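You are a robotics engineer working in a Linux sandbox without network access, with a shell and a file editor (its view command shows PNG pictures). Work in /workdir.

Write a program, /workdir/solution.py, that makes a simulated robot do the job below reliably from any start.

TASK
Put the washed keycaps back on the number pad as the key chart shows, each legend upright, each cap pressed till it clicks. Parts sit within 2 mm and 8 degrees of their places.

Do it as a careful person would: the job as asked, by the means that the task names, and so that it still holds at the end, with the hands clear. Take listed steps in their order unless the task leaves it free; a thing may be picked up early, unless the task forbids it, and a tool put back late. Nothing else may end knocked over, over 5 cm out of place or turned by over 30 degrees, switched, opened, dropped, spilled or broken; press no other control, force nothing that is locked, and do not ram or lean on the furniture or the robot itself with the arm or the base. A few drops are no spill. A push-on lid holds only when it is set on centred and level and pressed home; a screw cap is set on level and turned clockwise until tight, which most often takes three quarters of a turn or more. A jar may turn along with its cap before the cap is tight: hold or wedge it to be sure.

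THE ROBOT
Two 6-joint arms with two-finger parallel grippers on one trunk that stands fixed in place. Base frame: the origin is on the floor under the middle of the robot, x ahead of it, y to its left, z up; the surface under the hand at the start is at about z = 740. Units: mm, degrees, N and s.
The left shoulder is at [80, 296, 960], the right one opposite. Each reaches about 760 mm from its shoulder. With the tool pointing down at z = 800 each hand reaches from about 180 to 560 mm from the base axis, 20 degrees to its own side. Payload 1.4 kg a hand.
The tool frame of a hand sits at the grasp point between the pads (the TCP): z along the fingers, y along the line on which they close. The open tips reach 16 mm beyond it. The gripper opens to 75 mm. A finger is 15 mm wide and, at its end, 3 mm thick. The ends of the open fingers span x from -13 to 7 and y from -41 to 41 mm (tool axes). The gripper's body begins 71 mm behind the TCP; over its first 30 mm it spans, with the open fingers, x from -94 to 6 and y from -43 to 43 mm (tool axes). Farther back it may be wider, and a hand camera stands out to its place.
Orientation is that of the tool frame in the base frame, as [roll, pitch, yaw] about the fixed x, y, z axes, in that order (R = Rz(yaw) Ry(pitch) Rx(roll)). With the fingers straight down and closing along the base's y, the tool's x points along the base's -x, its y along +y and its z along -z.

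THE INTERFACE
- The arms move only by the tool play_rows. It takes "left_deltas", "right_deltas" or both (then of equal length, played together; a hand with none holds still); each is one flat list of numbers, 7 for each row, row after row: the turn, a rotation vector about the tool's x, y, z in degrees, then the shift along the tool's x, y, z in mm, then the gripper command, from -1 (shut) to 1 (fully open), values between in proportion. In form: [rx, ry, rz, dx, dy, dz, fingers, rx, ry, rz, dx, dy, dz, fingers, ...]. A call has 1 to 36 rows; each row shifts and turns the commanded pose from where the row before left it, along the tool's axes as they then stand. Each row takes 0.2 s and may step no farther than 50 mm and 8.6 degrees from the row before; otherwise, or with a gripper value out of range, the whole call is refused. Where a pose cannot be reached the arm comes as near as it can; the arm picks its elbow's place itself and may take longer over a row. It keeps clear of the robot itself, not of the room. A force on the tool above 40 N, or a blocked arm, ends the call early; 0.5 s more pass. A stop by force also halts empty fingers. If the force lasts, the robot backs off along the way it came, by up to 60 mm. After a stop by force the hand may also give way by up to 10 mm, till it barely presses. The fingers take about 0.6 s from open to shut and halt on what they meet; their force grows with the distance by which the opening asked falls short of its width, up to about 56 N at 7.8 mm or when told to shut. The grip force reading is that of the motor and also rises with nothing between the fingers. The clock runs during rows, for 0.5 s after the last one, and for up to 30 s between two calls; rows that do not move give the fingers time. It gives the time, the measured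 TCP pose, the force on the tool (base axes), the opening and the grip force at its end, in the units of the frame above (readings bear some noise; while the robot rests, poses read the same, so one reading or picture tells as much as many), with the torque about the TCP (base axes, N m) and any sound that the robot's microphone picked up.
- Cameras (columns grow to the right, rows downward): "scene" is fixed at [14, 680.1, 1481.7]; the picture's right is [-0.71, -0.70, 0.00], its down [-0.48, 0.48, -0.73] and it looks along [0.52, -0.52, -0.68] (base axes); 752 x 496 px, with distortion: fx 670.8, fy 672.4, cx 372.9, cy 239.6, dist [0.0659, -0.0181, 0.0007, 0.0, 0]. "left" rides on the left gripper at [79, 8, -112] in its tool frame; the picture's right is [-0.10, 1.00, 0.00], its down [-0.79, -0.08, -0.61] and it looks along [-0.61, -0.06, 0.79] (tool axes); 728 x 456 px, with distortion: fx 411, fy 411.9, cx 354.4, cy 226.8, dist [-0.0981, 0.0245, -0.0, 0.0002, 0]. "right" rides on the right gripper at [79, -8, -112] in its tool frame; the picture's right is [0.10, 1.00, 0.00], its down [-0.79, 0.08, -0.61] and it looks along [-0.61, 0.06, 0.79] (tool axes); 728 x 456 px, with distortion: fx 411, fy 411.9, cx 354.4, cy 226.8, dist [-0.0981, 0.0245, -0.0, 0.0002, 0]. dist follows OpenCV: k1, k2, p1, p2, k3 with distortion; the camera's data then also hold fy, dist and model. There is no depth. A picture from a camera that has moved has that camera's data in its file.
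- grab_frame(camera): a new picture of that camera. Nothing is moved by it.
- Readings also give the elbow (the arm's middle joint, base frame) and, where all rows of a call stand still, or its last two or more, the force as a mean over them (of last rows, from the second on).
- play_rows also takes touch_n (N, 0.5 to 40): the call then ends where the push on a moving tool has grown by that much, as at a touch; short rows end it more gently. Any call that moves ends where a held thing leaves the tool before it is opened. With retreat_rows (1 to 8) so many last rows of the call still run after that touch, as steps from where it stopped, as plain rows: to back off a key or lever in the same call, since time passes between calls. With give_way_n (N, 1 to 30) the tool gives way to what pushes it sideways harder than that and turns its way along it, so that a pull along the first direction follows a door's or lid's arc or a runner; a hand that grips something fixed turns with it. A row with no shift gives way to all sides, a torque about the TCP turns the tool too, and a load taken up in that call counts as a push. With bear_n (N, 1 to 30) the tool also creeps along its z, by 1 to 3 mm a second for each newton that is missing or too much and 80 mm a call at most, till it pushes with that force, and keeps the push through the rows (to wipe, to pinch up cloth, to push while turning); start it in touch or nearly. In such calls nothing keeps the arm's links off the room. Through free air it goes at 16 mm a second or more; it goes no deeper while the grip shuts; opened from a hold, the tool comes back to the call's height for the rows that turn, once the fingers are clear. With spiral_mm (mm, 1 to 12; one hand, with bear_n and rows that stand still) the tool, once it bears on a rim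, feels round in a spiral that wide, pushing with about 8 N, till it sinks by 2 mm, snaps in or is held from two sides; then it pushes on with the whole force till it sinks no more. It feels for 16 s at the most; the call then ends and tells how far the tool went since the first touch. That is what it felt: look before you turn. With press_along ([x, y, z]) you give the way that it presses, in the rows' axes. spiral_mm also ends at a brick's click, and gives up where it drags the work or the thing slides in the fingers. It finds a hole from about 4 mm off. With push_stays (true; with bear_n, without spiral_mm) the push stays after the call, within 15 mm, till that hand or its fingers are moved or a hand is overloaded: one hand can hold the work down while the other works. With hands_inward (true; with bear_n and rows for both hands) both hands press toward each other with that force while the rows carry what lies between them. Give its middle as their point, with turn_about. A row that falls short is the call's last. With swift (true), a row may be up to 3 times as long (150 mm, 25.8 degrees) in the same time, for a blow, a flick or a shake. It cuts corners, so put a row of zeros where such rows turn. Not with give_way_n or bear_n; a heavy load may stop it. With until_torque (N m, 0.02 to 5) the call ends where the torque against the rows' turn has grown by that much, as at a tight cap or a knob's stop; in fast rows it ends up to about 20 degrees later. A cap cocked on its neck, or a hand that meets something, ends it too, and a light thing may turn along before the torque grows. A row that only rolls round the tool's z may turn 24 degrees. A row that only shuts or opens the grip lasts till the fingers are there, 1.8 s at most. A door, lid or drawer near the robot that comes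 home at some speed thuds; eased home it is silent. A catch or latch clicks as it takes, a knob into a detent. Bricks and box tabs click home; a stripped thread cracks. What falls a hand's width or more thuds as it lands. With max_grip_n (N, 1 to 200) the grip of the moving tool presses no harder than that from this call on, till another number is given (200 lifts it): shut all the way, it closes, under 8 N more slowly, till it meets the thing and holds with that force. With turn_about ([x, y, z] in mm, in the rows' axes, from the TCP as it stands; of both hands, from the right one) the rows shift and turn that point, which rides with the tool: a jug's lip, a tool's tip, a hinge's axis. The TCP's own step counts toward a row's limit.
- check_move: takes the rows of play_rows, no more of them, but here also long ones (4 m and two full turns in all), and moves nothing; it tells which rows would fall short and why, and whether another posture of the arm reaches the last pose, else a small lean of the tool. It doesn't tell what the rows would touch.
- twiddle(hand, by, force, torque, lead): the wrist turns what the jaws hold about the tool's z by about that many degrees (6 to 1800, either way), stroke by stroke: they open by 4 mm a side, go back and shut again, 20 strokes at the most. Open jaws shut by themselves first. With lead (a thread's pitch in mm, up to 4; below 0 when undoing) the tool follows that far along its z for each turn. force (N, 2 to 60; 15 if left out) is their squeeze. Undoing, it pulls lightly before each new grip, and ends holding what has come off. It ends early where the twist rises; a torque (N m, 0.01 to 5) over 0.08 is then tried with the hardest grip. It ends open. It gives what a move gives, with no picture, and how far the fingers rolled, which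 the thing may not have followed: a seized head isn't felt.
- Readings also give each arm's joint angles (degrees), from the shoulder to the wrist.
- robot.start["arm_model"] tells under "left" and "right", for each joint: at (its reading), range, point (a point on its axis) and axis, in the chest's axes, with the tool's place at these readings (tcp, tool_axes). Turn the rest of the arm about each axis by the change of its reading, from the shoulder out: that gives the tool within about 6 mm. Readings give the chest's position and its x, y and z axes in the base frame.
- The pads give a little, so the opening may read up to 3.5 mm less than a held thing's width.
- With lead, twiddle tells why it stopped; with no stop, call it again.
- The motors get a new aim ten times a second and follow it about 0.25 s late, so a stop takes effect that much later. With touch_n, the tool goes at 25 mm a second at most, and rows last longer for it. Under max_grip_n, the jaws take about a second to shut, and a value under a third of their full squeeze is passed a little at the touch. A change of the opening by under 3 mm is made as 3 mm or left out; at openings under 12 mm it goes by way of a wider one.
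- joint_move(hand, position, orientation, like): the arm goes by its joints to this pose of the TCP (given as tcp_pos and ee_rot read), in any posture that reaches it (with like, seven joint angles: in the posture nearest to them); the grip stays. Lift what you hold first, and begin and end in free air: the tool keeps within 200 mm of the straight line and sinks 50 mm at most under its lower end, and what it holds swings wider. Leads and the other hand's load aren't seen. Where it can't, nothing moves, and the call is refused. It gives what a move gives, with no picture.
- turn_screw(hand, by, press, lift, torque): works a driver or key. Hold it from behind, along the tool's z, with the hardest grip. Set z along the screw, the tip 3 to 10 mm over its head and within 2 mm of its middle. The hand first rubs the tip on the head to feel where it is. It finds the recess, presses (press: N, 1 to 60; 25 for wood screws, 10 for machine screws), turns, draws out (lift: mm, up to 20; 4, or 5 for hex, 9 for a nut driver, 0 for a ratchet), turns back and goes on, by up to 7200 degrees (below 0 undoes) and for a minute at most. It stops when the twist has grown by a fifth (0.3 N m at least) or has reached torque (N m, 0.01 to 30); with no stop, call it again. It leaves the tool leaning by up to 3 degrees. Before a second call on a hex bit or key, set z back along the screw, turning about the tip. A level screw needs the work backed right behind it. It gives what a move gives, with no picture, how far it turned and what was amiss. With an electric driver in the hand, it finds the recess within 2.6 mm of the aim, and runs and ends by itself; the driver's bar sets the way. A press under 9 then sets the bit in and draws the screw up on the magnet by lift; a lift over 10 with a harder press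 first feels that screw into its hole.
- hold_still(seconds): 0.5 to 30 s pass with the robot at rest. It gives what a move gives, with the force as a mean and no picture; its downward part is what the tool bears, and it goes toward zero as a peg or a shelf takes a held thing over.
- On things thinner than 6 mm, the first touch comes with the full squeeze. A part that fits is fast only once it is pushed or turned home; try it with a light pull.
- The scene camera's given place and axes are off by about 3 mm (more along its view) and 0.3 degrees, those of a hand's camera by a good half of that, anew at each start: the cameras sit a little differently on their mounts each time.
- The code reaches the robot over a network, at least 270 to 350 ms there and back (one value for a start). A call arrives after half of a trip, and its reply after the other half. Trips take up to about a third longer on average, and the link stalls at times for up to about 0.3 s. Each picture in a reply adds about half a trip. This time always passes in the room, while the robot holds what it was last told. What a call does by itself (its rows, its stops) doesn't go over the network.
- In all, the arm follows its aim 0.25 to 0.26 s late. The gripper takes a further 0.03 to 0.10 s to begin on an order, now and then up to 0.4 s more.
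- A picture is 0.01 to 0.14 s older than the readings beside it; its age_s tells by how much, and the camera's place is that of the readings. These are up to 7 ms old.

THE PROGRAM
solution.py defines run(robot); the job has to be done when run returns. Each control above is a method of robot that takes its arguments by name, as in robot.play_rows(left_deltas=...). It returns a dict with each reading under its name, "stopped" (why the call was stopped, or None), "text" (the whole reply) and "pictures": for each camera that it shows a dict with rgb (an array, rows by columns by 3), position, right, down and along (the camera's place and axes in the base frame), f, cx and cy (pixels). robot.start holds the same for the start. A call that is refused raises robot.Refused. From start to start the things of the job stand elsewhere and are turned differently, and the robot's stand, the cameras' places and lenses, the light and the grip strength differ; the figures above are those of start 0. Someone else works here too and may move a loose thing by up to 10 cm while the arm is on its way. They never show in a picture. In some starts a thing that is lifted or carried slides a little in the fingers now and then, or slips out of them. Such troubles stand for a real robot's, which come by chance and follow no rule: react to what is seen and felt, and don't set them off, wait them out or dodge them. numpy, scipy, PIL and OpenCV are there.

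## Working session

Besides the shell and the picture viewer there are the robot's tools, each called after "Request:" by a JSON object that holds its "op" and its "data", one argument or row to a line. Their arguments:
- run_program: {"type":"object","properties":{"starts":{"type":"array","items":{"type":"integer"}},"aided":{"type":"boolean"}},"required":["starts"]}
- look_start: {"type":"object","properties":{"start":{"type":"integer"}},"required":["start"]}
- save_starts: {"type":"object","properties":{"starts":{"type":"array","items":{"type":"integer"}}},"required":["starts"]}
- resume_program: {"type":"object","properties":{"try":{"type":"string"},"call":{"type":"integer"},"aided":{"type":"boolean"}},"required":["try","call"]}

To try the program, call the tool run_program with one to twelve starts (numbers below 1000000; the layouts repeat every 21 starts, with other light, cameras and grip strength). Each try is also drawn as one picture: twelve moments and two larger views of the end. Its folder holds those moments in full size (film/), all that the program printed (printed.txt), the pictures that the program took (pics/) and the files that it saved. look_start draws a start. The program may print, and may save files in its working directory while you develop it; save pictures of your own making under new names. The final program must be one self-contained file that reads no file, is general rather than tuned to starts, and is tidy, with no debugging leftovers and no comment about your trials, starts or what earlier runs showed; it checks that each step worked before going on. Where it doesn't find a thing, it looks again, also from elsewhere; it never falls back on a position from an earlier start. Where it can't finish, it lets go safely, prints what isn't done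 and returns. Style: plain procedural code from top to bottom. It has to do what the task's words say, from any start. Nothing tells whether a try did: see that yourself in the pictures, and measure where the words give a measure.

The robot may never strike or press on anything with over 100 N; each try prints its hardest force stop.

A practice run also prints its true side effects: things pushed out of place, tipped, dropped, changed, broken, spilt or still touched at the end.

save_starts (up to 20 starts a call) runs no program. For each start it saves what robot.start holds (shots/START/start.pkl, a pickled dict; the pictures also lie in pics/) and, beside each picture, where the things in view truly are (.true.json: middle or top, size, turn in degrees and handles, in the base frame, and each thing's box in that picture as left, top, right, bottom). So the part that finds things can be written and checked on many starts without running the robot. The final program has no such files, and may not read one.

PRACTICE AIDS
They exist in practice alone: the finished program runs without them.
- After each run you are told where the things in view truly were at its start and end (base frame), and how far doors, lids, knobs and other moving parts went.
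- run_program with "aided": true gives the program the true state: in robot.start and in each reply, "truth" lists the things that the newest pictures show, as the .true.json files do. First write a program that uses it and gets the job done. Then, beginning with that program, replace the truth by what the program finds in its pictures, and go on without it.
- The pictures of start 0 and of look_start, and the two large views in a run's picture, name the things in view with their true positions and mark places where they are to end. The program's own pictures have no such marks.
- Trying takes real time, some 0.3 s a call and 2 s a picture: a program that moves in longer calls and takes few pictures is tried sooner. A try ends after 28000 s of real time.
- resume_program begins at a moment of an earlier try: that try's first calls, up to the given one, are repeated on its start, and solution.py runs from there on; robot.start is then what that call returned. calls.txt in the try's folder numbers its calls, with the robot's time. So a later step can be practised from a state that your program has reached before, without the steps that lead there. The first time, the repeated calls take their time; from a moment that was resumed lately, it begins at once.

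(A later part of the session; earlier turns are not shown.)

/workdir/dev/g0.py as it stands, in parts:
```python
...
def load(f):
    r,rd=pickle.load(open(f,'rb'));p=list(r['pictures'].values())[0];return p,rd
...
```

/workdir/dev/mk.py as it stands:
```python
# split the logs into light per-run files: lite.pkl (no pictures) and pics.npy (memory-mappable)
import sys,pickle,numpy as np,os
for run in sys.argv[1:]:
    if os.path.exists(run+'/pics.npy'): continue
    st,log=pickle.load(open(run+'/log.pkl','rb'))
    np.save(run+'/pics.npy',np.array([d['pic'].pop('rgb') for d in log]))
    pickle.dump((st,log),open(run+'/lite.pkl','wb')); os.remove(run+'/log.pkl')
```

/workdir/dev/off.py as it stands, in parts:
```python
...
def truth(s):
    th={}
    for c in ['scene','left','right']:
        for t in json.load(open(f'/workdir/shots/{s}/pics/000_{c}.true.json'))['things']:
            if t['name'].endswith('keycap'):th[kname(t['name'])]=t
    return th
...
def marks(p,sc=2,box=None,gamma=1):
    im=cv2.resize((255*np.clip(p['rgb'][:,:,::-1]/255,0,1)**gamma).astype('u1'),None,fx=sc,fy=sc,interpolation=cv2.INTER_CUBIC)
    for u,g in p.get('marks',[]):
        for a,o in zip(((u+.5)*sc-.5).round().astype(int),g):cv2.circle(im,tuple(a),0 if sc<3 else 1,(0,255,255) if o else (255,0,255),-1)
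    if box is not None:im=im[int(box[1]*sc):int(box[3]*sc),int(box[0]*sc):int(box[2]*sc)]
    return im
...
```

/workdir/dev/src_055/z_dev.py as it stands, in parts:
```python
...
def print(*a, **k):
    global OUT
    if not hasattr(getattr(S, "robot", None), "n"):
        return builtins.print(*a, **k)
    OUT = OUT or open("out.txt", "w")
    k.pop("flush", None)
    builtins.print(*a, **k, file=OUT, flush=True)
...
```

```bash
cd /workdir && sed -n 860,1185p solution.py
```

```text
    """For each key and quarter turn: how unlikely it is that the face shows that legend. None if it shows none."""
    doubt = np.full((len(KEYS), 4), np.inf)
    for i, key in enumerate(KEYS):
        for quarter in range(4):
            if colour_of(key) == colour_of(kind) and (np.roll(extra_size(key), quarter) == extra_size(kind)).all():
                doubt[i, quarter] = (face.worth * np.log(1.02 - likeness(face, key, quarter) ** 2)
                                     + 0.35 * np.square(SHIFTS).sum(2)).min()
    i, quarter = divmod(doubt.argmin(), 4)
    return np.minimum(doubt - doubt.min(), UNLIKELY) if norm(legend_shift(face, KEYS[i], quarter)) < 1.5 else None


# ---------------------------------------------------------------- keeping track of the things

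CELL = 2.5
MAP = np.dstack(np.meshgrid(np.arange(50, 950, CELL), np.arange(-600, 750, CELL), TABLE_Z, indexing="ij"))
COARSE = MAP[::6, ::6]


def in_view(picture, points, hidden=None):
    """The share of these points, given in the camera's frame, that the picture shows."""
    shown = np.ones(picture["rgb"].shape[:2]) if hidden is None else ~hidden
    return sampled(picture, shown, points.reshape(1, -1, 3)).mean()


def see_pad(hand, picture, front):
    """Fit the pad where it is expected or, failing that, wherever it is. Gives its pose in the camera's frame."""
    model, T = pad_model(S.seated), inv(camera_pose(hand)) @ pad_pose()
    least = 0.66 - 0.009 * len(S.seated) - 0.05 * (S.mislaid is not None)
    good = lambda seen: seen.share > least and seen.count > 150
    if S.pad_found:
        shown = in_view(picture, apply(T, [seat(key)[:3, 3] for key in KEYS]), outline_mask(picture, joined(front)[0]))
        if shown < 0.3 or T[2, 3] > 420:
            return None
        seen = fit(picture, slid(picture, T, model, front, 30), model, front, (3, 3, 3, 8, 8, 8))
        if good(seen):
            S.doubt[PAD_STATE, PAD_STATE] += np.diag(np.square([0.3, 0.3, 0.15]))
            learn(hand, seen, on_pad=True)
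            return seen.T
        if seen.share > 0.45 or seen.points < 300 or not is_steep(T):
            return None
        S.pad_found = False
    seen = search_pad(hand, picture, front)
    if not good(seen):
        return None
    T = camera_pose(hand) @ seen.T
    S.state[PAD_STATE], S.pad_found = (T[0, 3], T[1, 3], yaw_of(T)), True
    S.doubt[PAD_STATE, PAD_STATE] += np.diag(np.square([50, 50, 20]))
    learn(hand, seen, on_pad=True)
    return seen.T


def add_reading(cap, picture, T, hidden):
    """Read the legend of a cap that stands at T in the camera's frame, if its top is in plain view."""
    face = apply(T, [(x, y, CAP_HEIGHT) for x in (-5, 0, 5) for y in (-5, 0, 5)])
    doubt = read_legend(top_face(picture, T, cap.kind), cap.kind) if in_view(picture, face, hidden) > 0.99 else None
    if doubt is not None:
        total = np.minimum(cap.doubt, 0.75 * UNLIKELY) + doubt
        cap.doubt, cap.read = total - total.min(), True


def model_of(cap, T):
    return placed(T, cap_model(cap.kind, cap.roll))


def gap(A, B):
    return norm((A - B)[:2, 3])


def forget(cap):
    S.caps = [other for other in S.caps if other is not cap]


def is_listed(cap):
    return any(other is cap for other in S.caps)


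def lose(cap, T):
    """Forget a cap, and mark the mat around T for a new search."""
    forget(cap)
    if cap.read or cap.roll:
        S.unknown[norm(COARSE[..., :2] - T[:2, 3], axis=2) < 130] = 3


def is_steep(T):
    """Does the camera look down steeply on what stands at T in its frame?"""
    return -T[:3, 2] @ T[:3, 3] > 0.65 * norm(T[:3, 3])


def is_on_pad(T):
    return S.pad_found and (abs(apply(inv(pad_pose()), T[:3, 3])[:2] - (5, 0)) < (64, 48)).all()


def new_cap(kind, roll, T):
    doubt = np.array([[10.0 * (colour_of(key) != colour_of(kind))] * 4 for key in KEYS])
    return SimpleNamespace(kind=kind, roll=roll, T=T, doubt=doubt, key=None, seen=None,
                           read=False, steep=False, distance=np.inf)


def note_cap(hand, picture, seen, cap, hidden):
    """Enter a fitted cap in the list of loose caps; cap is the entry that it is thought to belong to."""
    T, distance = camera_pose(hand) @ seen.T, norm(seen.T[:3, 3]) + (0 if seen.whole else 300)
    twist = lambda: wrap(yaw_of(T) - yaw_of(cap.T), symmetry(cap.kind, cap.roll))
    if cap is not None and ((seen.kind, seen.roll) != (cap.kind, cap.roll) or abs(twist()) > 20):
        if distance > max(cap.distance, 220):
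            return
        forget(cap)
    if not is_listed(cap):
        cap = new_cap(seen.kind, seen.roll, T)
        S.caps.append(cap)
    yaw = yaw_of(cap.T) + twist()
    if distance < cap.distance + 60 or distance < 220:
        cap.T, cap.distance = flat(*T[:2, 3], yaw), distance
    cap.seen, cap.steep = seen.T @ flat(0, 0, yaw - yaw_of(T), 0), cap.steep or distance < 260 and is_steep(seen.T)
    if seen.share > 0.6 and not cap.roll:
        add_reading(cap, picture, cap.seen, hidden)


def follow_cap(picture, to_camera, cap, front):
    """Fit a listed cap where it is expected, if that is near and in view."""
    T, model = to_camera @ cap.T, cap_model(cap.kind, cap.roll)
    if T[2, 3] > 250 or in_view(picture, apply(T, model[0])) < 0.7:
        return None
    others = front + [model_of(other, to_camera @ other.T) for other in S.caps
                      if other is not cap and norm(other.T - cap.T) < 60]
    seen = fit_cap(picture, slid(picture, T, model, others, 18), cap.kind, cap.roll, others, (1.5, 1.5, 6, 4, 4, 4))
    seen.whole, seen.cap = True, cap
    trusted = cap.read or cap.roll and not is_steep(T)
    least = 0.4 if cap.roll and cap.steep else 0.6 if trusted else 0.85
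    return seen if seen.count > 25 and seen.share > least else None


def see_caps(hand, picture, front):
    """Follow the listed caps, find those that are new in the picture, and drop entries that are bare or double."""
    to_camera, hidden = inv(camera_pose(hand)), outline_mask(picture, joined(front)[0])
    followed = []
    for cap in sorted(S.caps, key=lambda cap: (not cap.read, cap.distance)):
        cap.seen, seen = None, follow_cap(picture, to_camera, cap, front)
        if seen is not None and any(norm((seen.T - other.T)[:3, 3]) < 13 for other in followed):
            forget(cap)
        elif seen is not None:
            followed.append(seen)
    found = find_caps(hand, picture, front + [model_of(seen, seen.T) for seen in followed])
    for seen in followed + found:
        if seen.whole and seen.share > 0.75 and not seen.roll:
            learn(hand, seen)
    for seen in followed:
        note_cap(hand, picture, seen, seen.cap, hidden)
    to_camera = inv(camera_pose(hand))
    for seen in found:
        T = camera_pose(hand) @ seen.T
        near = [cap for cap in S.caps if gap(cap.T, T) < (22 if cap.seen is None else 13)]
        if all(cap.seen is None for cap in near) and not is_on_pad(T):
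            note_cap(hand, picture, seen, min(near, key=lambda cap: gap(cap.T, T), default=None), hidden)
    bare, around = ~picture["things"] & ~hidden, block((0, 0), 7, 4, 0, CAP_HEIGHT)
    for cap in [cap for cap in S.caps if cap.seen is None]:
        doubled = any(other.seen is not None and gap(cap.T, other.T) < 32
                      and other.distance < max(cap.distance + 60, 380) for other in S.caps)
        if doubled or in_view(picture, apply(to_camera @ cap.T, around), ~bare) > 0.95:
            lose(cap, cap.T)
    points = apply(to_camera, MAP)
    S.bare |= (sampled(picture, bare, points) > 0.99) & (points[..., 2] < 600)


def felt_height(hand, cap):
    """How high on its tapered sides the fingers hold the cap, by how far they have closed."""
    extra = extra_size(cap.kind)[abs(cap.grip[:2, 1]).argmax()]
    return (17.95 + 2 * extra - S.reading[hand + "_width"] - 0.016 * S.reading[hand + "_finger_force"]) / 0.4


def squared(grip):
    """The grip after the shut fingers have centred the cap and turned its sides parallel to their faces."""
    twist = np.degrees(np.arctan2(-grip[0, 1], grip[1, 1]))
    R, tip = turn((0, 0, -wrap(twist, 90))) @ grip[:3, :3], apply(grip, TIP)
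    tip[abs(R[:2, 1]).argmax()] = 0
    return frame(R, tip - R @ TIP)


def see_held(hand, picture, cap, others):
    """Check by its legend that the held cap has not moved; if it has, or is newly gripped, measure how it is held."""
    i, quarter = divmod(cap.doubt.argmin(), 4)
    mark = lambda T: legend_shift(top_face(picture, T, cap.kind), KEYS[i], quarter, 0.3)
    cap.seen = T = inv(cap.grip @ S.mount[hand])
    if cap.roll or cap.mark is not None and norm(mark(T) - cap.mark) < 0.6:
        return
    spread = (2.5, 2.5, 2.5, 1.2, 1.2, 1.2) if cap.mark is None else (6, 6, 6, 2, 2, 2)
    seen = fit_cap(picture, slid(picture, T, cap_model(cap.kind), others, 15), cap.kind, UPRIGHT, others, spread)
    slope = -seen.T[:3, 2] @ seen.T[:3, 3] / norm(seen.T[:3, 3])
    excess = felt_height(hand, cap) - apply(inv(S.mount[hand] @ seen.T), TIP)[2]
    grip = squared(inv(S.mount[hand] @ farther(seen.T, excess * slope / (slope ** 2 + 0.18))))
    cap.seen = inv(grip @ S.mount[hand])
    if seen.share > 0.55 and abs(excess) < 2.2 and norm(mark(cap.seen)) < 2.1:
        cap.grip, cap.mark = grip, mark(cap.seen)
    else:
        cap.seen = None


def note_way_up(cap):
    """Two legends differ from their half turn only by lying a hair to the left, which shows between the fingers."""
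    if cap.key in SAME_BOTH_WAYS and cap.mark is not None:
        doubt, closing = cap.doubt[KEYS.index(cap.key)], cap.grip[:2, 1]
        left = turn((0, 0, 90 * doubt.argmin()))[:2, 1]
        doubt[doubt.argmin() - 2] += 300 * np.clip(left @ closing * (cap.mark @ closing), -0.15, 0.15)


def look(hand):
    """Take a picture and bring all that is known up to date."""
    picture = snapshot(hand)
    if S.reading[hand + "_width"] > 70:
        calibrate(hand, picture)
    front = [own_gripper(hand)]
    held = [] if S.held is None else [model_of(S.held, inv(S.held.grip @ S.mount[hand]))]
    S.pad_seen = see_pad(hand, picture, front + held)
    if S.pad_found:
        T = inv(camera_pose(hand)) @ pad_pose() if S.pad_seen is None else S.pad_seen
        front.append(placed(T, pad_model(S.seated)))
    if held:
        see_held(hand, picture, S.held, front)
    see_caps(hand, picture, front + held)
    name_caps()
    return picture


def name_caps():
    """Give each loose upright cap the key that fits best with all the legends read."""
    for cap in S.caps:
        cap.key = None
    caps = [cap for cap in S.caps if not cap.roll and (cap.read or cap.distance < 420)]
    keys = [key for key in KEYS if key not in S.seated and (S.held is None or key != S.held.key)]
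    if caps and keys:
        doubts = [[cap.doubt[KEYS.index(key)].min() + cap.distance / 200 + 3 * (not cap.read) for key in keys]
                  for cap in caps]
        for i, j in zip(*linear_sum_assignment(doubts)):
            caps[i].key = keys[j]


def stem_shows(picture, key):
    points = apply(S.pad_seen @ seat(key), [[(x, y, 0) for x in (-1, 0, 1) for y in (-1, 0, 1)]])
    red, green, blue = sampled(picture, picture["rgb"], points).mean((0, 1))
    return red > 1.5 * green and blue > 0.7 * green


def sits_on_stem(picture, key):
    """Does the key's legend stand upright in its place on the pad?"""
    face = top_face(picture, S.pad_seen @ seat(key), key)
    return norm(legend_shift(face, key, least=0.55)) < 2 and not stem_shows(picture, key)


def upright_turns(cap):
    """The turns about its own axis after which the cap's frame may point to the top of its legend."""
    doubt = np.zeros(4) if cap.key is None else cap.doubt[KEYS.index(cap.key)]
    return [90 * quarter for quarter in np.argsort(doubt) if doubt[quarter] < doubt.min() + 6]


def is_sure(cap):
    """Have the readings settled both which key the cap is and which way up?"""
    others = [cap.doubt[i].min() for i, key in enumerate(KEYS) if key != cap.key and key not in S.seated]
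    turns = upright_turns(cap)
    return (cap.doubt[KEYS.index(cap.key)].min() + 12 < min(others, default=UNLIKELY)
            and (len(turns) == 1 or cap.key in SAME_BOTH_WAYS))


# ---------------------------------------------------------------- finding a cap that has fallen on the pad

QUADS = np.array([(0, 1, 5, 4), (1, 2, 6, 5), (2, 3, 7, 6), (3, 0, 4, 7), (4, 5, 6, 7), (3, 2, 1, 0)])
MAKERS_NAME = block((58.7, 13.7), (5, 22.5), (5, 22.5), 15, 15.3)[None], np.array([FINGER])


def cap_surface(kind, count):
    """Points spread over a cap's faces, from its middle, and the area that each stands for as an outward vector."""
    faces = (cap_corners(kind) - (0, 0, CAP_HEIGHT / 2))[QUADS]
    u, v = (np.array(list(product(range(count), repeat=2))).T + 0.5) / count
    points = np.einsum("kn,fkc->fnc", np.array([(1 - u) * (1 - v), u * (1 - v), u * v, (1 - u) * v]), faces)
    areas = np.cross(faces[:, 2] - faces[:, 0], faces[:, 3] - faces[:, 1]) / 2 / count ** 2
    return points.reshape(-1, 3), np.repeat(areas, count ** 2, axis=0)


def tones(rgb):
    """Colours as two hues and a brightness, each in units of its usual scatter."""
    return (np.log(rgb + 3) @ np.array([(1, -1, 0), (0, -1, 1), (1, 1, 1)]).T / (0.04, 0.035, 1)).astype(np.float32)


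def stray_signs(hand, picture, kind):
    """For each pixel: does it look more like such a cap than like what should be there, and how far away is that?"""
    seen = tones(cv2.GaussianBlur(picture["rgb"], (0, 0), 0.7))
    models = [placed(S.pad_seen, pad_model(S.seated)), placed(S.pad_seen, MAKERS_NAME), own_gripper(hand)]
    solids, colours = joined(models + [model_of(cap, cap.seen) for cap in S.caps if cap.seen is not None])
    depth, solid, _ = cast(solids, rays(picture, np.indices(seen.shape[:2])[::-1].reshape(2, -1).T))
    drawn, due = np.r_[colours, MAT][solid].reshape(seen.shape[:2]), np.zeros_like(seen)
    for colour in np.unique(drawn):
        due[drawn == colour] = np.median(seen[drawn == colour], axis=0)
    mean = cv2.GaussianBlur(due, (0, 0), 1.2)
    scatter = 1 + cv2.GaussianBlur(due ** 2, (0, 0), 1.2) - mean ** 2
    odds = (seen - mean) ** 2 / scatter + np.log(scatter) - (seen - tones(0.85 * COLOURS[colour_of(kind)])) ** 2
    wide = cv2.morphologyEx(picture["things"].astype(np.uint8), cv2.MORPH_OPEN, np.ones((55, 55), np.uint8)) > 0
    odds = np.clip(odds.sum(2) / 4, -1, 1) * ~((drawn == FINGER) | (drawn == MAT) & wide)
    return SimpleNamespace(picture=picture, T=S.pad_seen, signs=np.dstack([odds, depth.reshape(drawn.shape)]))


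def stray_support(views, guesses, surface):
    """For each guess of a cap's pose on the pad: the area of its faces that the views bear out."""
    R, support = Rotation.from_rotvec(guesses[:, :3], degrees=True).as_matrix().transpose(0, 2, 1), 0
    for view in views:
        points, areas = apply(view.T, surface[0] @ R + guesses[:, None, 3:]), surface[1] @ R @ view.T[:3, :3].T
        facing = np.maximum(-(areas * points).sum(2) / norm(points, axis=2), 0)
        odds, depth = sampled(view.picture, view.signs, points).transpose(2, 0, 1)
        support += (facing * odds * (points[..., 2] < depth + 2)).sum(1) / len(views)
    off_pad = np.maximum(abs(guesses[:, 3:5] - (5, 0)) - (58, 43), 0)
    return support - (off_pad ** 2).sum(1) - ((guesses[:, 5] - 28) / 2.5) ** 2


def find_stray(views, kind):
    """The pose of the middle of a cap that lies anyhow on the pad, by a narrowing random search; None if none does."""
    random, rough, fine = np.random.default_rng(0), cap_surface(kind, 3), cap_surface(kind, 5)
    guesses = np.array([(0, 0, 0, *at) for at in product(range(-62, 72, 4), range(-52, 53, 4), (24, 32, 42))], float)
    middle = guesses[stray_support(views, guesses, rough).argmax(), 3:]
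    guesses = np.c_[Rotation.random(1500, random).as_rotvec(degrees=True), random.normal(middle, 2, (1500, 3))]
    for size, count in zip(np.geomspace(1, 0.15, 12), np.geomspace(250, 10, 12).astype(int)):
        support = stray_support(views, guesses, fine)
        best = guesses[np.argsort(-support)[:count]]
        guesses = np.r_[best, random.normal(random.choice(best, 800), size * np.array([12, 12, 12, 1.5, 1.5, 1.5]))]
    return pose(best[0]) if support.max() > 90 + 10 * extra_size(kind).max() else None


# ---------------------------------------------------------------- planning

JOINT_LOW = np.array([-100, -60, 28, -82, 25, -112])
```

```bash
cd /workdir && ls -t dev | head -80 | tr '\n' ' '; echo; grep -n "def snapshot" -A8 src/d_see.py; cat dev/off.py; cat dev/final.py; grep -ln "SAME_BOTH\|slash" dev/*.py | tr '\n' ' '; du -sh runs; df -h . | tail -1; nproc
```

```text
src_055 lib.py r3.py zf.py ze.py v.png src_051 s3.py r2.py zd.py zb.pkl zc.py zb.py za.py z9.py z7.pkl z7.py src_050 v2.png z8.py z6.py z3.pkl z3.py z1.py z5.py z4.py z2.py z1.pkl x10.py x9.py r5.py x8.py x5.py final.py r1.py x7.py p1.py r4.py x6.py x4.py x3.py x2.py x1.py w5.py w4.py w3.py w2.py w1.py c6.py c5.py c4.py blobsC.pkl u2.py u1.py x.py ed.py blobsB.pkl.out blobsA.pkl.out c3.py c2.py c1.py blobsA.pkl blobsB.pkl mkb.py p2.py m1.py s5.py src_028 t1.py s4.py src_023 solution_023.py k1.py b8.py b7.py faces.pkl b6.py b5.py b4.py ref.pkl 
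19:def snapshot(hand):
20-    reply = S.robot.grab_frame(camera=hand)
21-    picture = developed(reply["pictures"][hand])
22-    keep(hand, picture, reply)  #DEV
23-    return picture
24-
25-
26-def own_gripper(hand):
27-    return placed(inv(S.mount[hand]), gripper_model(S.reading[hand + "_width"]))
import pickle,sys,time,json,numpy as np,cv2
from types import SimpleNamespace as NS
from lib import *
from e0 import hcat,vcat,kname as _k
def kname(n):
    k=_k(n);return {'num':'Num','enter':'Enter'}.get(k,k)
def load_start(s):
    d=pickle.load(open(f'/workdir/shots/{s}/start.pkl','rb'));begin(NS(start=d));S.seated=set();return d
def truth(s):
    th={}
    for c in ['scene','left','right']:
        for t in json.load(open(f'/workdir/shots/{s}/pics/000_{c}.true.json'))['things']:
            if t['name'].endswith('keycap'):th[kname(t['name'])]=t
    return th
def fl(p):
    p=developed(p);p.pop('marks',None);return p
def marks(p,sc=2,box=None,gamma=1):
    im=cv2.resize((255*np.clip(p['rgb'][:,:,::-1]/255,0,1)**gamma).astype('u1'),None,fx=sc,fy=sc,interpolation=cv2.INTER_CUBIC)
    for u,g in p.get('marks',[]):
        for a,o in zip(((u+.5)*sc-.5).round().astype(int),g):cv2.circle(im,tuple(a),0 if sc<3 else 1,(0,255,255) if o else (255,0,255),-1)
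    if box is not None:im=im[int(box[1]*sc):int(box[3]*sc),int(box[0]*sc):int(box[2]*sc)]
    return im
def load_run(run):
    import os
    if not os.path.exists(f'/workdir/runs/{run}/pics.npy'): os.system(f'python3 /workdir/dev/mk.py /workdir/runs/{run}')
    st,log=pickle.load(open(f'/workdir/runs/{run}/lite.pkl','rb'));P=np.load(f'/workdir/runs/{run}/pics.npy',mmap_mode='r')
    for i,d in enumerate(log):d['pic']['rgb']=P[i]
    begin(NS(start=st));return log
def use(d):
    h=d['h'];S.reading=d['r'];S.state=d['state'].copy();S.mount[h]=d['mount'];S.read[h]=d['read'];S.joints[h]=d['q'];S.seated=set(d['seated']);return h,fl(d['pic'])
import lib
def replay(d):
    h=d['h'];S.reading=d['r'];S.opening[h]=d['r'][h+'_width']
    def snap(h,tag=''):
        take_pose(h,d['read'],d['q']);return fl(d['pic'])
    lib.snapshot=snap;return look(h)
def quiet():lib.print=lambda *a,**k:None
def all_truth(log):
    th={}
    for d in log:
        for t in d['truth'] or []:
            if 'keycap' in t['name']:th.setdefault(kname(t['name']),t)
    return th
def load_ck(run,n):
    import glob,re
    ns=sorted(int(re.findall(r'ck(\d+)',f)[0]) for f in glob.glob(f'/workdir/runs/{run}/ck*.pkl'))
    k=max(x for x in ns if x<=n)
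    vars(S).update(pickle.load(open(f'/workdir/runs/{run}/ck{k}.pkl','rb'))[1]);return k
import glob, ast, re, sys, builtins
text = "".join(open(f).read() for f in sorted(glob.glob('/workdir/src/[a-y]_*.py')))
text = "\n".join(l for l in text.split("\n") if not l.rstrip().endswith("#DEV")).rstrip() + "\n"
text = re.sub(r"\n{4,}", "\n\n\n", text)
text = re.sub(r"(?<!\n)\n\n(def |@|# ---)", lambda m: "\n\n\n" + m.group(1), text)
text = re.sub(r"(# -{20,}[^\n]*)\n\n\n", r"\1\n\n", text)
open(sys.argv[1] if len(sys.argv) > 1 else '/workdir/final.py', 'w').write(text)
tree = ast.parse(text)
loads = [n.id for n in ast.walk(tree) if isinstance(n, ast.Name) and isinstance(n.ctx, ast.Load)]
top = set()
for n in tree.body:
    if isinstance(n, ast.FunctionDef): top.add(n.name)
    elif isinstance(n, (ast.Import, ast.ImportFrom)): top |= {a.asname or a.name for a in n.names}
    else: top |= {m.id for m in ast.walk(n) if isinstance(m, ast.Name) and isinstance(m.ctx, ast.Store)}
print("unused top:", sorted(top - set(loads) - {"run"}))
for f in tree.body:
    if isinstance(f, ast.FunctionDef):
        st = {m.id for m in ast.walk(f) if isinstance(m, ast.Name) and isinstance(m.ctx, ast.Store)} | {a.arg for m in ast.walk(f) if isinstance(m, ast.arguments) for a in m.args + ([m.kwarg] if m.kwarg else [])} | {m.name for m in ast.walk(f) if isinstance(m, (ast.FunctionDef, ast.ExceptHandler)) and m is not f}
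        ld = {m.id for m in ast.walk(f) if isinstance(m, ast.Name) and isinstance(m.ctx, ast.Load)}
        if st - ld - {"_"}: print("unused in", f.name, st - ld - {"_"})
        if ld - st - top - set(dir(builtins)): print("UNDEFINED in", f.name, ld - st - top - set(dir(builtins)))
        if st & top: print("shadows in", f.name, st & top)
attrs = lambda c: {n.attr for n in ast.walk(tree) if isinstance(n, ast.Attribute) and isinstance(n.value, ast.Name) and n.value.id == "S" and isinstance(n.ctx, c)}
print("S unread", attrs(ast.Store) - attrs(ast.Load), "S unset", attrs(ast.Load) - attrs(ast.Store))
print("lines", text.count("\n"), "long", [(i + 1, len(l)) for i, l in enumerate(text.split("\n")) if len(l) > 120])
dev/e0.py dev/lib.py dev/solution_023.py 34G	runs
/dev/vda        252G   37G   45G  45% /
2
```

```bash
cd /workdir && cat > dev/y1.py <<'E'
import re,glob,sys,numpy as np
np.set_printoptions(precision=2,suppress=True,linewidth=220)
rows={}
for f in sorted(glob.glob('/workdir/runs/0[45]*/out.txt')):
    run=f.split('/')[-2];marks=[]
    for l in open(f):
        if l.startswith('CAP'):marks=[]
        m=re.search(r'held \(([\d.]+), array\(\[\s*(\S+?)\s*,\s*(\S+?)\s*\]',l)
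        if m:marks.append((float(m[2]),float(m[3])))
        m=re.match(r'  SEATED (\S+) .*\[\(\[.*?\], (\S+?),',l)
        if m and marks:rows.setdefault(run,{})[m[1]]=(np.array(marks)[:2].mean(0),float(m[2]))
K=["-","*","/","Num","+","9","8","7","6","5","4","Enter","3","2","1",".","0"]
print(K)
for run,r in rows.items():
    if len(r)<10:continue
    print(run.ljust(12),' '.join('%5.2f%s'%(r[k][0][1],'*' if r[k][1]>0 else ' ') if k in r else '      ' for k in K))
E
python dev/y1.py
```

```text
['-', '*', '/', 'Num', '+', '9', '8', '7', '6', '5', '4', 'Enter', '3', '2', '1', '.', '0']
045_start0    0.00   0.00   0.00*  0.00   0.00   0.00   0.25   0.25   0.00   0.00   0.00   0.00   0.25   0.00   0.00          0.00 
045_start10   0.25   0.00   0.00*  0.25   0.00   0.00   0.00   0.25   0.00   0.00   0.25   0.00   0.25   0.25   0.25          0.00 
045_start11   0.25   0.00   0.25   0.00   0.00   0.00   0.25   0.25   0.25   0.00   0.00   0.00   0.25   0.00   0.25          0.00 
045_start12   0.25  -0.25  -0.25*  0.00   0.00  -0.25   0.25   0.25  -0.25   0.25   0.00   0.00   0.25   0.00   0.12          0.00 
045_start14   0.25  -0.25   0.00*  0.25   0.00   0.00   0.25   0.25   0.25   0.25   0.25   0.00   0.25   0.00   0.00          0.00*
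045_start15   0.25   0.00   0.00*  0.00   0.00   0.25   0.25   0.25   0.25   0.00   0.25   0.00   0.25   0.00   0.50          0.00 
045_start16   0.00   0.00   0.00*  0.00   0.00   0.00   0.00   0.25   0.25   0.25   0.25   0.25   0.00   0.00   0.00          0.00 
045_start17   0.25  -0.25   0.00*  0.25   0.00   0.00   0.25   0.25   0.25   0.38   0.25   0.00   0.25   0.00   0.00          0.25 
045_start4    0.12   0.00   0.00*  0.00   0.00   0.00   0.12   0.25   0.00   0.00   0.25   0.00   0.00   0.00   0.25          0.00*
045_start5    0.25   0.00   0.00*  0.00   0.00   0.00   0.25   0.25   0.00   0.25   0.25   0.00   0.25   0.00   0.50          0.00 
045_start6    0.25  -0.25   0.00*  0.00   0.00   0.25   0.25   0.50   0.25   0.25   0.00   0.00   0.25   0.00   0.25          0.25 
045_start9    0.00   0.00   0.00*  0.25   0.00   0.00   0.00   0.25   0.00   0.00   0.25   0.25   0.25   0.00   0.25          0.00 
048_start0    0.00   0.00  -0.25*  0.00   0.00   0.00   0.00   0.25   0.00   0.00   0.00   0.00   0.00   0.00   0.00               
048_start12   0.00  -0.25   0.00*  0.25   0.00   0.00   0.25   0.25   0.00   0.25   0.25   0.00   0.00   0.25   0.00          0.00 
048_start16   0.00  -0.25   0.00*  0.00   0.00   0.00   0.25   0.25   0.25   0.25   0.00   0.25   0.00   0.00   0.00          0.00 
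050_start22   0.50  -0.25   0.00   0.00   0.00   0.00   0.00   0.25   0.00   0.00   0.00   0.00   0.25   0.00   0.25         -0.25*
050_start23   0.25  -0.12  -0.25*  0.25   0.12   0.00   0.00   0.50   0.00   0.25   0.00   0.00   0.00  -0.25   0.00          0.12 
050_start24   0.25  -0.25   0.25   0.00   0.00   0.00   0.25   0.25   0.00   0.25   0.00   0.00   0.00  -0.12   0.12         -0.25*
050_start25   0.00  -0.25   0.00*  0.00   0.00  -0.25   0.00   0.25   0.00   0.25   0.00   0.00   0.00   0.00   0.00         -0.25*
050_start26   0.25  -0.25   0.00*  0.25   0.25   0.00   0.12   0.25   0.25   0.25   0.25   0.00   0.00  -0.25   0.00          0.00 
050_start27   0.25   0.00   0.00*  0.25   0.12   0.25   0.25   0.25   0.25   0.25   0.25   0.25   0.25   0.00   0.25          0.25 
050_start28   0.25  -0.25   0.00*  0.00   0.00   0.00   0.00   0.25   0.25   0.25   0.00   0.25   0.25   0.00   0.25         -0.25*
050_start29   0.25  -0.25   0.00*  0.25   0.00   0.00   0.25   0.25   0.25   0.00   0.25   0.25   0.25   0.25   0.25          0.25 
050_start34   0.25   0.00   0.00   0.00   0.00   0.25   0.25   0.25   0.25   0.00   0.25   0.25   0.25   0.25   0.25          0.00*
050_start36   0.12  -0.25   0.00*  0.00   0.25   0.00   0.25   0.25   0.00   0.00  -0.25   0.00   0.25   0.00   0.00          0.25 
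050_start39   0.12   0.00   0.25   0.25   0.00   0.00   0.25   0.25   0.00   0.25   0.25   0.25   0.25   0.00   0.25          0.25 
050_start40   0.00   0.00   0.00*  0.00   0.00   0.00   0.00   0.25   0.00   0.12   0.12   0.00   0.25   0.00   0.25          0.00 
052_start30   0.35  -0.27  -0.02*  0.15   0.12   0.03   0.20   0.19   0.12  -0.04   0.12   0.05   0.08  -0.08   0.06          0.10 
052_start31   0.25  -0.05   0.20*  0.12   0.17  -0.13   0.18   0.15   0.12   0.13   0.08   0.10   0.15   0.10   0.18          0.17 
052_start32   0.14  -0.07   0.05   0.10   0.01   0.12   0.12   0.32   0.13   0.17   0.23   0.28   0.10  -0.08   0.11          0.04 
052_start33   0.17   0.01   0.05*  0.12   0.16   0.01   0.25   0.36   0.01   0.32   0.22   0.12   0.12   0.23  -0.03          0.19 
052_start35   0.14  -0.18   0.03   0.08   0.01  -0.06  -0.03          0.05   0.22   0.15   0.08   0.22   0.04   0.09          0.23 
052_start37   0.15  -0.09   0.03*  0.17   0.08   0.07   0.08   0.21   0.08   0.19   0.27   0.22   0.11  -0.06   0.19          0.19 
052_start38   0.06  -0.30   0.04   0.18  -0.02   0.00   0.12   0.21   0.06   0.08   0.03   0.03   0.07  -0.10   0.04          0.11 
052_start42   0.18  -0.15  -0.03*  0.02   0.05   0.02   0.00   0.22   0.17   0.14   0.08   0.22   0.16  -0.04   0.12          0.23 
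052_start43   0.08  -0.17   0.17   0.10  -0.02   0.09   0.03   0.23   0.08   0.20  -0.01   0.03   0.12  -0.03   0.17          0.05 
052_start44   0.12  -0.12   0.13   0.15   0.00   0.03   0.08   0.23   0.07   0.18   0.18   0.14   0.05  -0.05   0.08          0.15 
052_start45   0.17  -0.44   0.04   0.22   0.14   0.23   0.28   0.14   0.09   0.25   0.15   0.21   0.16  -0.12  -0.01         -0.02*
052_start46   0.33   0.16   0.09*  0.08   0.05   0.32   0.22   0.24   0.08   0.05   0.42   0.09   0.17   0.00   0.22          0.25 
```

```bash
cd /workdir && for r in 045_start0 048_start0 050_start22 052_start30; do echo $r; grep -n '"/": "\|SAME_BOTH_WAYS' runs/$r/solution.py; done; for f in runs/045*/out.txt runs/050*/out.txt runs/052*/out.txt; do echo $(echo $f | cut -d/ -f2) $(grep "^CAP /" $f | sed 's/.*\], \([-0-9.]*\), [0-9]*, \[7.*/\1/' | tr '\n' ' ') "->" $(grep "SEATED /" $f | sed 's/.*\], \([-0-9.]*\), [0-9]*, \[7.*/\1/'); done; head -c 1500 dev/zc.py; echo; head -c 2500 dev/z9.py
```

```text
045_start0
805:    "/": "-7,-36 7,36",
823:SAME_BOTH_WAYS = ("0", "/")
834:    return (ink + ink[::-1, ::-1]) / 2 if key in SAME_BOTH_WAYS else ink
1150:            and (len(turns) == 1 or cap.key in SAME_BOTH_WAYS))
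1956:NAMES = dict(zip("0123456789", "zero one two three four five six seven eight nine".split()), **{"Num": "num", "/": "slash", "*": "star", "-": "minus", "+": "plus", "Enter": "enter", ".": "point"})
048_start0
803:    "/": "-7,-36 7,36",
821:SAME_BOTH_WAYS = ("0", "/")
832:    return (ink + ink[::-1, ::-1]) / 2 if key in SAME_BOTH_WAYS else ink
1148:            and (len(turns) == 1 or cap.key in SAME_BOTH_WAYS))
1972:NAMES = dict(zip("0123456789", "zero one two three four five six seven eight nine".split()), **{"Num": "num", "/": "slash", "*": "star", "-": "minus", "+": "plus", "Enter": "enter", ".": "point"})
050_start22
803:    "/": "-7,-36 7,36",
821:SAME_BOTH_WAYS = ("0", "/")
832:    return (ink + ink[::-1, ::-1]) / 2 if key in SAME_BOTH_WAYS else ink
1150:            and (len(turns) == 1 or cap.key in SAME_BOTH_WAYS))
1976:NAMES = dict(zip("0123456789", "zero one two three four five six seven eight nine".split()), **{"Num": "num", "/": "slash", "*": "star", "-": "minus", "+": "plus", "Enter": "enter", ".": "point"})
052_start30
804:    "/": "-7,-36 7,36",
822:SAME_BOTH_WAYS = ("0", "/")
833:    return (ink + ink[::-1, ::-1]) / 2 if key in SAME_BOTH_WAYS else ink
1073:    if cap.key in SAME_BOTH_WAYS and cap.mark is not None:
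1134:            and (len(turns) == 1 or cap.key in SAME_BOTH_WAYS))
2035:NAMES = dict(zip("0123456789", "zero one two three four five six seven eight nine".split()), **{"Num": "num", "/": "slash", "*": "star", "-": "minus", "+": "plus", "Enter": "enter", ".": "point"})
045_start0 52.0 -> 91.0
045_start10 79.0 50.0 -> 89.0
045_start11 -100.0 -> -91.0
045_start12 129.0 -> 91.0
045_start14 82.0 -> 90.0
045_start15 94.0 71.0 -> 88.0
045_start16 CAP / time 258 [] -> 88.0
045_start17 104.0 110.0 -> 89.0
045_start4 158.0 -> 90.0
045_start5 59.0 -> 90.0
045_start6 -170.0 132.0 -> 92.0
045_start9 135.0 -> 86.0
050_start22 -154.0 -> -90.0
050_start23 98.0 -> 89.0
050_start24 -103.0 -> -93.0
050_start25 158.0 -> 92.0
050_start26 59.0 -> 88.0
050_start27 -170.0 120.0 -> 87.0
050_start28 87.0 -> 90.0
050_start29 33.0 -> 89.0
050_start34 -158.0 -> -90.0
050_start36 90.0 71.0 -> 90.0
050_start39 -123.0 0.0 -> -90.0
050_start40 CAP / time 268 [] -> 88.0
052_start30 135.0 -> 91.0
052_start31 79.0 -> 89.0
052_start32 -100.0 -> -91.0
052_start33 129.0 -> 88.0
052_start35 82.0 -1.0 -> -90.0
052_start37 CAP / time 272 [] -> 87.0
052_start38 104.0 110.0 -29.0 -> -91.0
052_start42 52.0 -> 89.0
052_start43 -154.0 0.0 -20.0 -> -94.0
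052_start44 98.0 -12.0 -> -89.0
052_start45 -103.0 -> -92.0
052_start46 158.0 -> 87.0
import sys,re,glob,os; sys.path.insert(0,'dev')
from off import *
from multiprocessing import Pool
quiet()
lib.true_of_key=lambda k:[]
def one(run):
    log=load_run(run);n=0;ns=[]
    for l in open(f'runs/{run}/out.txt'):
        m=re.match(r'   #(\d+)',l)
        if m:n=int(m.group(1))
        if 'SEATED' in l and 'NOT' not in l: ns.append(n)
    out=[]
    for n in ns[0:16:3]:
        d=[d for d in log if d['call']==n+1][0]
        h,p=use(d);front=[own_gripper(h)];S.pad_found=True;S.mislaid=1;S.caps=[]
        model,T=pad_model(S.seated),inv(camera_pose(h))@pad_pose()
        seen=fit(p,slid(p,T,model,front,30),model,front,(3,3,3,8,8,8));S.pad_seen=seen.T
        r=[]
        for k in ('1','0','-','+','Enter'):
            find_stray([stray_signs(h,p,k)],k);r.append('%s %3.0f'%(k,S.support[0])+(' @%s'%S.support[1][:3,3].round() if S.support[0]>80+10*extra_size(k).max() else ''))
        out.append('%s %d n=%d  '%(run,n,len(S.seated))+'  '.join(r))
    return '\n'.join(out)
if __name__=='__main__':
    runs=[os.path.basename(r) for r in sorted(glob.glob('runs/050_*'))][1:4]+["050_start27"]
    with Pool(2) as P:
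        for r in P.map(one,runs):print(r)

import sys; sys.path.insert(0,'dev')
from off import *
O=pickle.load(open('dev/z7.pkl','rb'));print([len(o['views']) for o in O])
def classes(p,T,grip,seated):
    pix=np.argwhere(np.ones(p['rgb'].shape[:2]))[:,::-1]
    solids,colours=joined([placed(T,pad_model(seated)),grip])
    depth,solid,face=cast(solids,rays(p,pix))
    return np.r_[colours,MAT][solid].reshape(p['rgb'].shape[:2]),depth.reshape(p['rgb'].shape[:2])
feat=lambda rgb:np.log(rgb+3)@np.array([[1,-1,0],[0,-1,1],[1/3,1/3,1/3]]).T
for i in (1,12,18,25,34,43):
    o=O[i];p,T,g=o['views'][0];t0=time.time();c,d=classes(p,T,g,o['seated']);F=feat(cv2.GaussianBlur(p['rgb'],(0,0),0.7));print(o['run'],'%.2fs'%(time.time()-t0))
    for k,n in enumerate('MAT CASE PLATE BLACK RED LIGHT DARK ORANGE'.split()):
        m=cv2.erode((c==k).astype('u1'),np.ones((3,3),'u1'))>0
        if m.sum()>30 and k:print('  ',n,m.sum(),np.median(F[m],0),'iqr',np.diff(np.percentile(F[m],[16,84],axis=0),axis=0)[0]/2,'model',feat(COLOURS[k]))
```

```bash
cd /workdir && cat > dev/y2.py <<'E'
import sys,glob,json;sys.path.insert(0,'dev')
from off import *
D={}
for s in range(20):
    try:th=truth(s)
    except Exception as e: print(s,e);continue
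    for k,t in th.items():D.setdefault(k,[]).append(t['yaw'] if 'yaw' in t else t.get('turn'))
for k,v in D.items():print(k.ljust(6),sorted(int(x) for x in v))
print(json.load(open('/workdir/shots/0/pics/000_scene.true.json'))['things'][:3])
E
python dev/y2.py
```

```text
Num    [-180, -167, -148, -136, -111, -89, -88, -7, 10, 15, 19, 28, 31, 55, 56, 80, 86, 91, 99, 179]
/      [-170, -158, -154, -123, -103, -100, 33, 52, 59, 79, 82, 87, 94, 104, 129, 129, 135, 149, 158]
*      [-167, -153, -87, -69, -59, 21, 32, 50, 51, 57, 57, 71, 87, 101, 114, 132, 134, 137, 168, 170]
-      [-169, -155, -143, -120, -92, -89, -46, -19, 5, 9, 17, 19, 26, 49, 50, 69, 77, 98, 118, 176]
7      [-143, -116, -26, -24, 3, 7, 18, 46, 61, 68, 74, 81, 91, 124, 126, 129, 153, 162, 172]
8      [-171, -167, -166, -123, -100, -91, -83, -60, -42, -40, -9, 24, 28, 37, 42, 81, 97, 97, 103, 153]
9      [-179, -170, -154, -140, -131, -103, -98, -97, -49, -42, -16, -10, 19, 20, 39, 41, 56, 82, 128, 138]
+      [-168, -164, -145, -102, -72, -72, 12, 13, 25, 51, 65, 89, 100, 103, 114, 119, 121, 124, 133, 165]
4      [-148, -120, -98, -82, -68, -67, -29, 25, 26, 64, 68, 77, 108, 112, 120, 144, 148, 149, 151, 159]
5      [-177, -156, -143, -121, -112, -112, -85, -84, -66, -52, -45, -10, -4, 5, 11, 26, 103, 116, 135, 165]
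6      [-168, -159, -145, -138, -138, -131, -90, -61, -60, -39, -23, -22, 13, 75, 76, 106, 126, 151, 163, 171]
1      [-177, -167, -160, -112, -90, -70, -50, -17, -7, 1, 28, 52, 58, 68, 98, 108, 137, 139, 155, 178]
2      [-160, -148, -143, -110, -83, -41, -38, -27, -18, -17, 15, 18, 82, 82, 85, 102, 118, 130, 139, 163]
3      [-176, -159, -135, -102, -83, -70, -64, -59, -17, 26, 29, 39, 53, 80, 93, 99, 122, 153, 168, 175]
Enter  [-123, -122, -97, -85, -76, -70, -60, -56, -56, -34, -23, -22, -4, 13, 42, 50, 53, 65, 116, 159]
0      [-150, -144, -141, -134, -97, -87, -71, -61, -52, -49, -37, -13, 17, 36, 61, 81, 115, 132, 132, 168]
.      [-97, -9]
[{'name': 'num lock keycap', 'centre': [635.0, 254.0, 746.0], 'size': [18.0, 18.0, 12.0], 'yaw': 15.0, 'tilt': 0, 'foot_top_z': [740.0, 752.0], 'box': [273, 255, 289, 270]}, {'name': 'slash keycap', 'centre': [377.0, 325.0, 746.0], 'size': [18.0, 18.0, 12.0], 'yaw': 52.0, 'tilt': 0, 'foot_top_z': [740.0, 752.0], 'box': [357, 381, 373, 399]}, {'name': 'star keycap', 'centre': [479.0, 14.0, 746.0], 'size': [18.0, 18.0, 12.0], 'yaw': -69.0, 'tilt': 0, 'foot_top_z': [740.0, 752.0], 'box': [451, 229, 465, 243]}]
```

```bash
cd /workdir && ls -lt --time-style=full-iso dev | head -24 | awk '{print $7,$9}'; for f in zd ze zf zb za; do echo "--- $f"; head -c 1500 dev/$f.py; echo; done
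```

```text
 
09:39:35.503112655 y2.py
09:39:14.642617052 y1.py
09:38:37.264981290 src_055
09:35:59.298626363 lib.py
09:35:59.292994529 r3.py
08:50:00.962943999 zf.py
08:49:40.687290617 ze.py
08:48:32.206488727 v.png
08:06:52.157358043 src_051
08:06:36.919059383 s3.py
07:36:55.270448590 r2.py
07:36:31.187206754 zd.py
07:35:05.527095435 zb.pkl
07:33:56.633615399 zc.py
07:31:33.225935836 zb.py
07:28:29.350183628 za.py
07:27:58.298284841 z9.py
07:27:58.058284831 z7.pkl
07:27:32.718771192 z7.py
07:27:11.557726376 src_050
07:26:36.930281409 v2.png
07:26:36.238305564 z8.py
07:24:28.326275985 z6.py
--- zd
import sys; sys.path.insert(0,'dev')
from off import *
quiet()
O=pickle.load(open('dev/z7.pkl','rb'));F=pickle.load(open('dev/zb.pkl','rb'))
for i,T in F.items():
    o=O[i];load_run(o['run']);load_ck(o['run'],o['n']);S.tries=Counter();t0=time.time()
    p=best_pinch(o['key'],pad_pose()@T)
    print(i,o['key'],T[:3,3].round(),p and (p.hand,p.yaw,p.opening,p.note),'%.1fs'%(time.time()-t0),[(h,s) for h,s in (("left", 0), ("left", -45), ("right", 20), ("left", 30)) if close_view(pad_pose()[:3,3],[h],s)[0] is None])

--- ze
import glob,re,numpy as np
rows=[]
for f in sorted(glob.glob('runs/05[1-9]_*/out.txt')):
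    ty=None;new=False
    for l in open(f):
        w=l.split()
        if l.startswith('CAP'):
            m=re.search(r'\], (\S+), (\S+),',l);ty=float(m.group(1)) if m and m.group(2)=='0' else None;key=w[1]
        if l.startswith('  hover'): hand,turned,tilt,cy=w[2],int(w[3]),int(w[4]),float(l.split('yaw')[1].split()[0])
        if 'GRIP h' in l:new=True
        if 'REFIT' in l and new:
            new=False
            if ty is None or turned%90 or key=='None':continue
            mk=np.array(re.findall(r'\[(.*?)\]',l)[-1].split(),float)
            if abs(mk).max()>1:continue
            q=round((ty+90-cy)/90)*90;r=lambda a:np.array([[np.cos(a),-np.sin(a)],[np.sin(a),np.cos(a)]])
            cl=r(np.radians(turned))@(0,1);inleg=(r(-np.radians(q))@cl).round()
            rows.append((f.split('/')[1]+hand,key,inleg,mk@cl,tilt,float(w[-1])))
keys=sorted({r[1] for r in rows});runs=sorted({r[0] for r in rows});y=np.array([r[3] for r in rows])
for bias in (0,1):
    A=np.zeros((len(rows),2*len(keys)+len(runs)))
    for i,r in enumerate(rows):
        A[i,2*keys.index(r[1]):][:2]=r[2];A[i,2*len(keys)+(runs.index(r[0]) if bias else r[0].endswith('left'))]=1
    x=np.linalg.lstsq(A,y)[0];e=y-A@x
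    print(len(y),'rms',np.sqrt((e**2).sum()/(len(y)-np.linalg.matrix_rank(A))),'mad',1.48*np.median(abs(e)))
    print({k:x[2*i:2*i+2].round(2).tolist() for i,k in enumerate(keys)});print(x[2*len(keys
--- zf
import glob,re,numpy as np
rows=[]
for f in sorted(glob.glob('runs/05[1-9]_*/out.txt')):
    ty=None;new=False
    for l in open(f):
        w=l.split()
        if l.startswith('CAP'):
            m=re.search(r'\], (\S+), (\S+),',l);ty=float(m.group(1)) if m and m.group(2)=='0' else None;key=w[1]
        if l.startswith('  hover'): hand,turned,tilt,cy=w[2],int(w[3]),int(w[4]),float(l.split('yaw')[1].split()[0])
        if 'GRIP h' in l:new=True
        if 'moved?' in l and new:
            new=False
            if ty is None or turned%90 or key=='None':continue
            mk=np.array(re.findall(r'\[(.*?)\]',l)[0].split(),float)
            if abs(mk).max()>2.5:continue
            q=round((ty+90-cy)/90)*90;r=lambda a:np.array([[np.cos(a),-np.sin(a)],[np.sin(a),np.cos(a)]])
            cl=r(np.radians(turned))@(0,1);inleg=(r(-np.radians(q))@cl).round()
            rows.append((f.split('/')[1]+hand,key,inleg,mk@cl,tilt,float(w[-1])))
keys=sorted({r[1] for r in rows});runs=sorted({r[0] for r in rows});y=np.array([r[3] for r in rows])
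for bias in (0,1):
    A=np.zeros((len(rows),2*len(keys)+len(runs)))
    for i,r in enumerate(rows):
        A[i,2*keys.index(r[1]):][:2]=r[2];A[i,2*len(keys)+(runs.index(r[0]) if bias else r[0].endswith('left'))]=1
    x=np.linalg.lstsq(A,y)[0];e=y-A@x
    print(len(y),'rms',np.sqrt((e**2).sum()/(len(y)-np.linalg.matrix_rank(A))),'mad',1.48*np.median(abs(e)))
    print({k:x[2*i:2*i+2].round(2).tolist() for i,k in enumerate(keys)});print(x[2*len(ke
--- zb
import sys; sys.path.insert(0,'dev')
from off import *
from multiprocessing import Pool
quiet()
O=pickle.load(open('dev/z7.pkl','rb'))
lib.true_of_key=lambda k:[]
def views_of(o,n=9):
    vs=[]
    for p,T,g in o['views'][:n]:
        S.pad_seen=T;S.seated=o['seated'];S.caps=[];lib.own_gripper=lambda h:g
        vs.append(stray_signs('left',p,o['key']))
    return vs
def one(i):
    o=O[i];t0=time.time();views=views_of(o)
    find_stray(views[:1],o['key']);s1=S.support[0]
    find_stray(views,o['key']);s,T=S.support;c=apply(inv(o['pad']),o['t']['centre'])
    return '%2d %s score %.0f/%.0f err %s tilt %.0f true %d  %.1fs'%(i,o['key'],s1,s,(T[:3,3]-c).round(1),np.degrees(np.arccos(T[2,2])),o['t']['tilt'],time.time()-t0),T
if __name__=='__main__':
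    sel=[0,1,2,3,6,10,11,13,16,17,18,19,20,21,23,26,28,29,33,34,36,37,39,40,41,42,43]
    with Pool(2) as P:res=P.map(one,sel)
    for r in res:print(r[0])
    pickle.dump(dict(zip(sel,[r[1] for r in res])),open('dev/zb.pkl','wb'))

--- za
import sys; sys.path.insert(0,'dev')
from off import *
from scipy.spatial.transform import Rotation
from multiprocessing import Pool
O=pickle.load(open('dev/z7.pkl','rb'))
def tones(rgb):
    return (np.log(rgb + 3) @ np.array([(1, -1, 0), (0, -1, 1), (1, 1, 1)]).T / (0.04, 0.035, 1.0)).astype(np.float32)
def stray_view(picture,T,grip,seated,kind):
    rgb=cv2.GaussianBlur(picture['rgb'],(0,0),0.7)
    solids,colours=joined([placed(T,pad_model(seated)),grip])
    depth,solid,_=cast(solids,rays(picture,np.argwhere(rgb[...,0]>-1)[:,::-1]))
    drawn,seen=np.r_[colours,MAT][solid].reshape(rgb.shape[:2]),tones(rgb)
    due=np.zeros_like(seen)
    for c in np.unique(drawn): due[drawn==c]=np.median(seen[drawn==c],axis=0)
    mean=cv2.GaussianBlur(due,(0,0),1.2);var=1+cv2.GaussianBlur(due**2,(0,0),1.2)-mean**2
    odds=((seen-mean)**2/var+np.log(var)-(seen-tones(CAPCOL[colour_of(kind)]))**2).sum(2)
    return NS(picture=picture,T=T,odds=np.clip(odds/4,-1,1),depth=depth.reshape(drawn.shape))
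CAPCOL={LIGHT:np.array((102,118,92.)),DARK:np.array((52,66,62.)),ORANGE:COLOURS[ORANGE]}
QUADS=np.array([(0,1,5,4),(1,2,6,5),(2,3,7,6),(3,0,4,7),(4,5,6,7),(3,2,1,0)])
def surface(kind,n=5):
    q=(cap_corners(kind)-(0,0,CAP_HEIGHT/2))[QUADS]
    u,v=(np.array(list(product(range(n),repeat=2))).T+0.5)/n
    pts=np.einsum('kn,fkc->fnc',np.array([(1-u)*(1-v),u*(1-v),u*v,(1-u)*v]),q)
    return pts.reshape(-1,3),np.repeat(np.cross(q[:,2]-q[:,0],q[:,3]-q[:,1])/2/n**2,n*n,axis=0)
def score(views,P,pts,a
```

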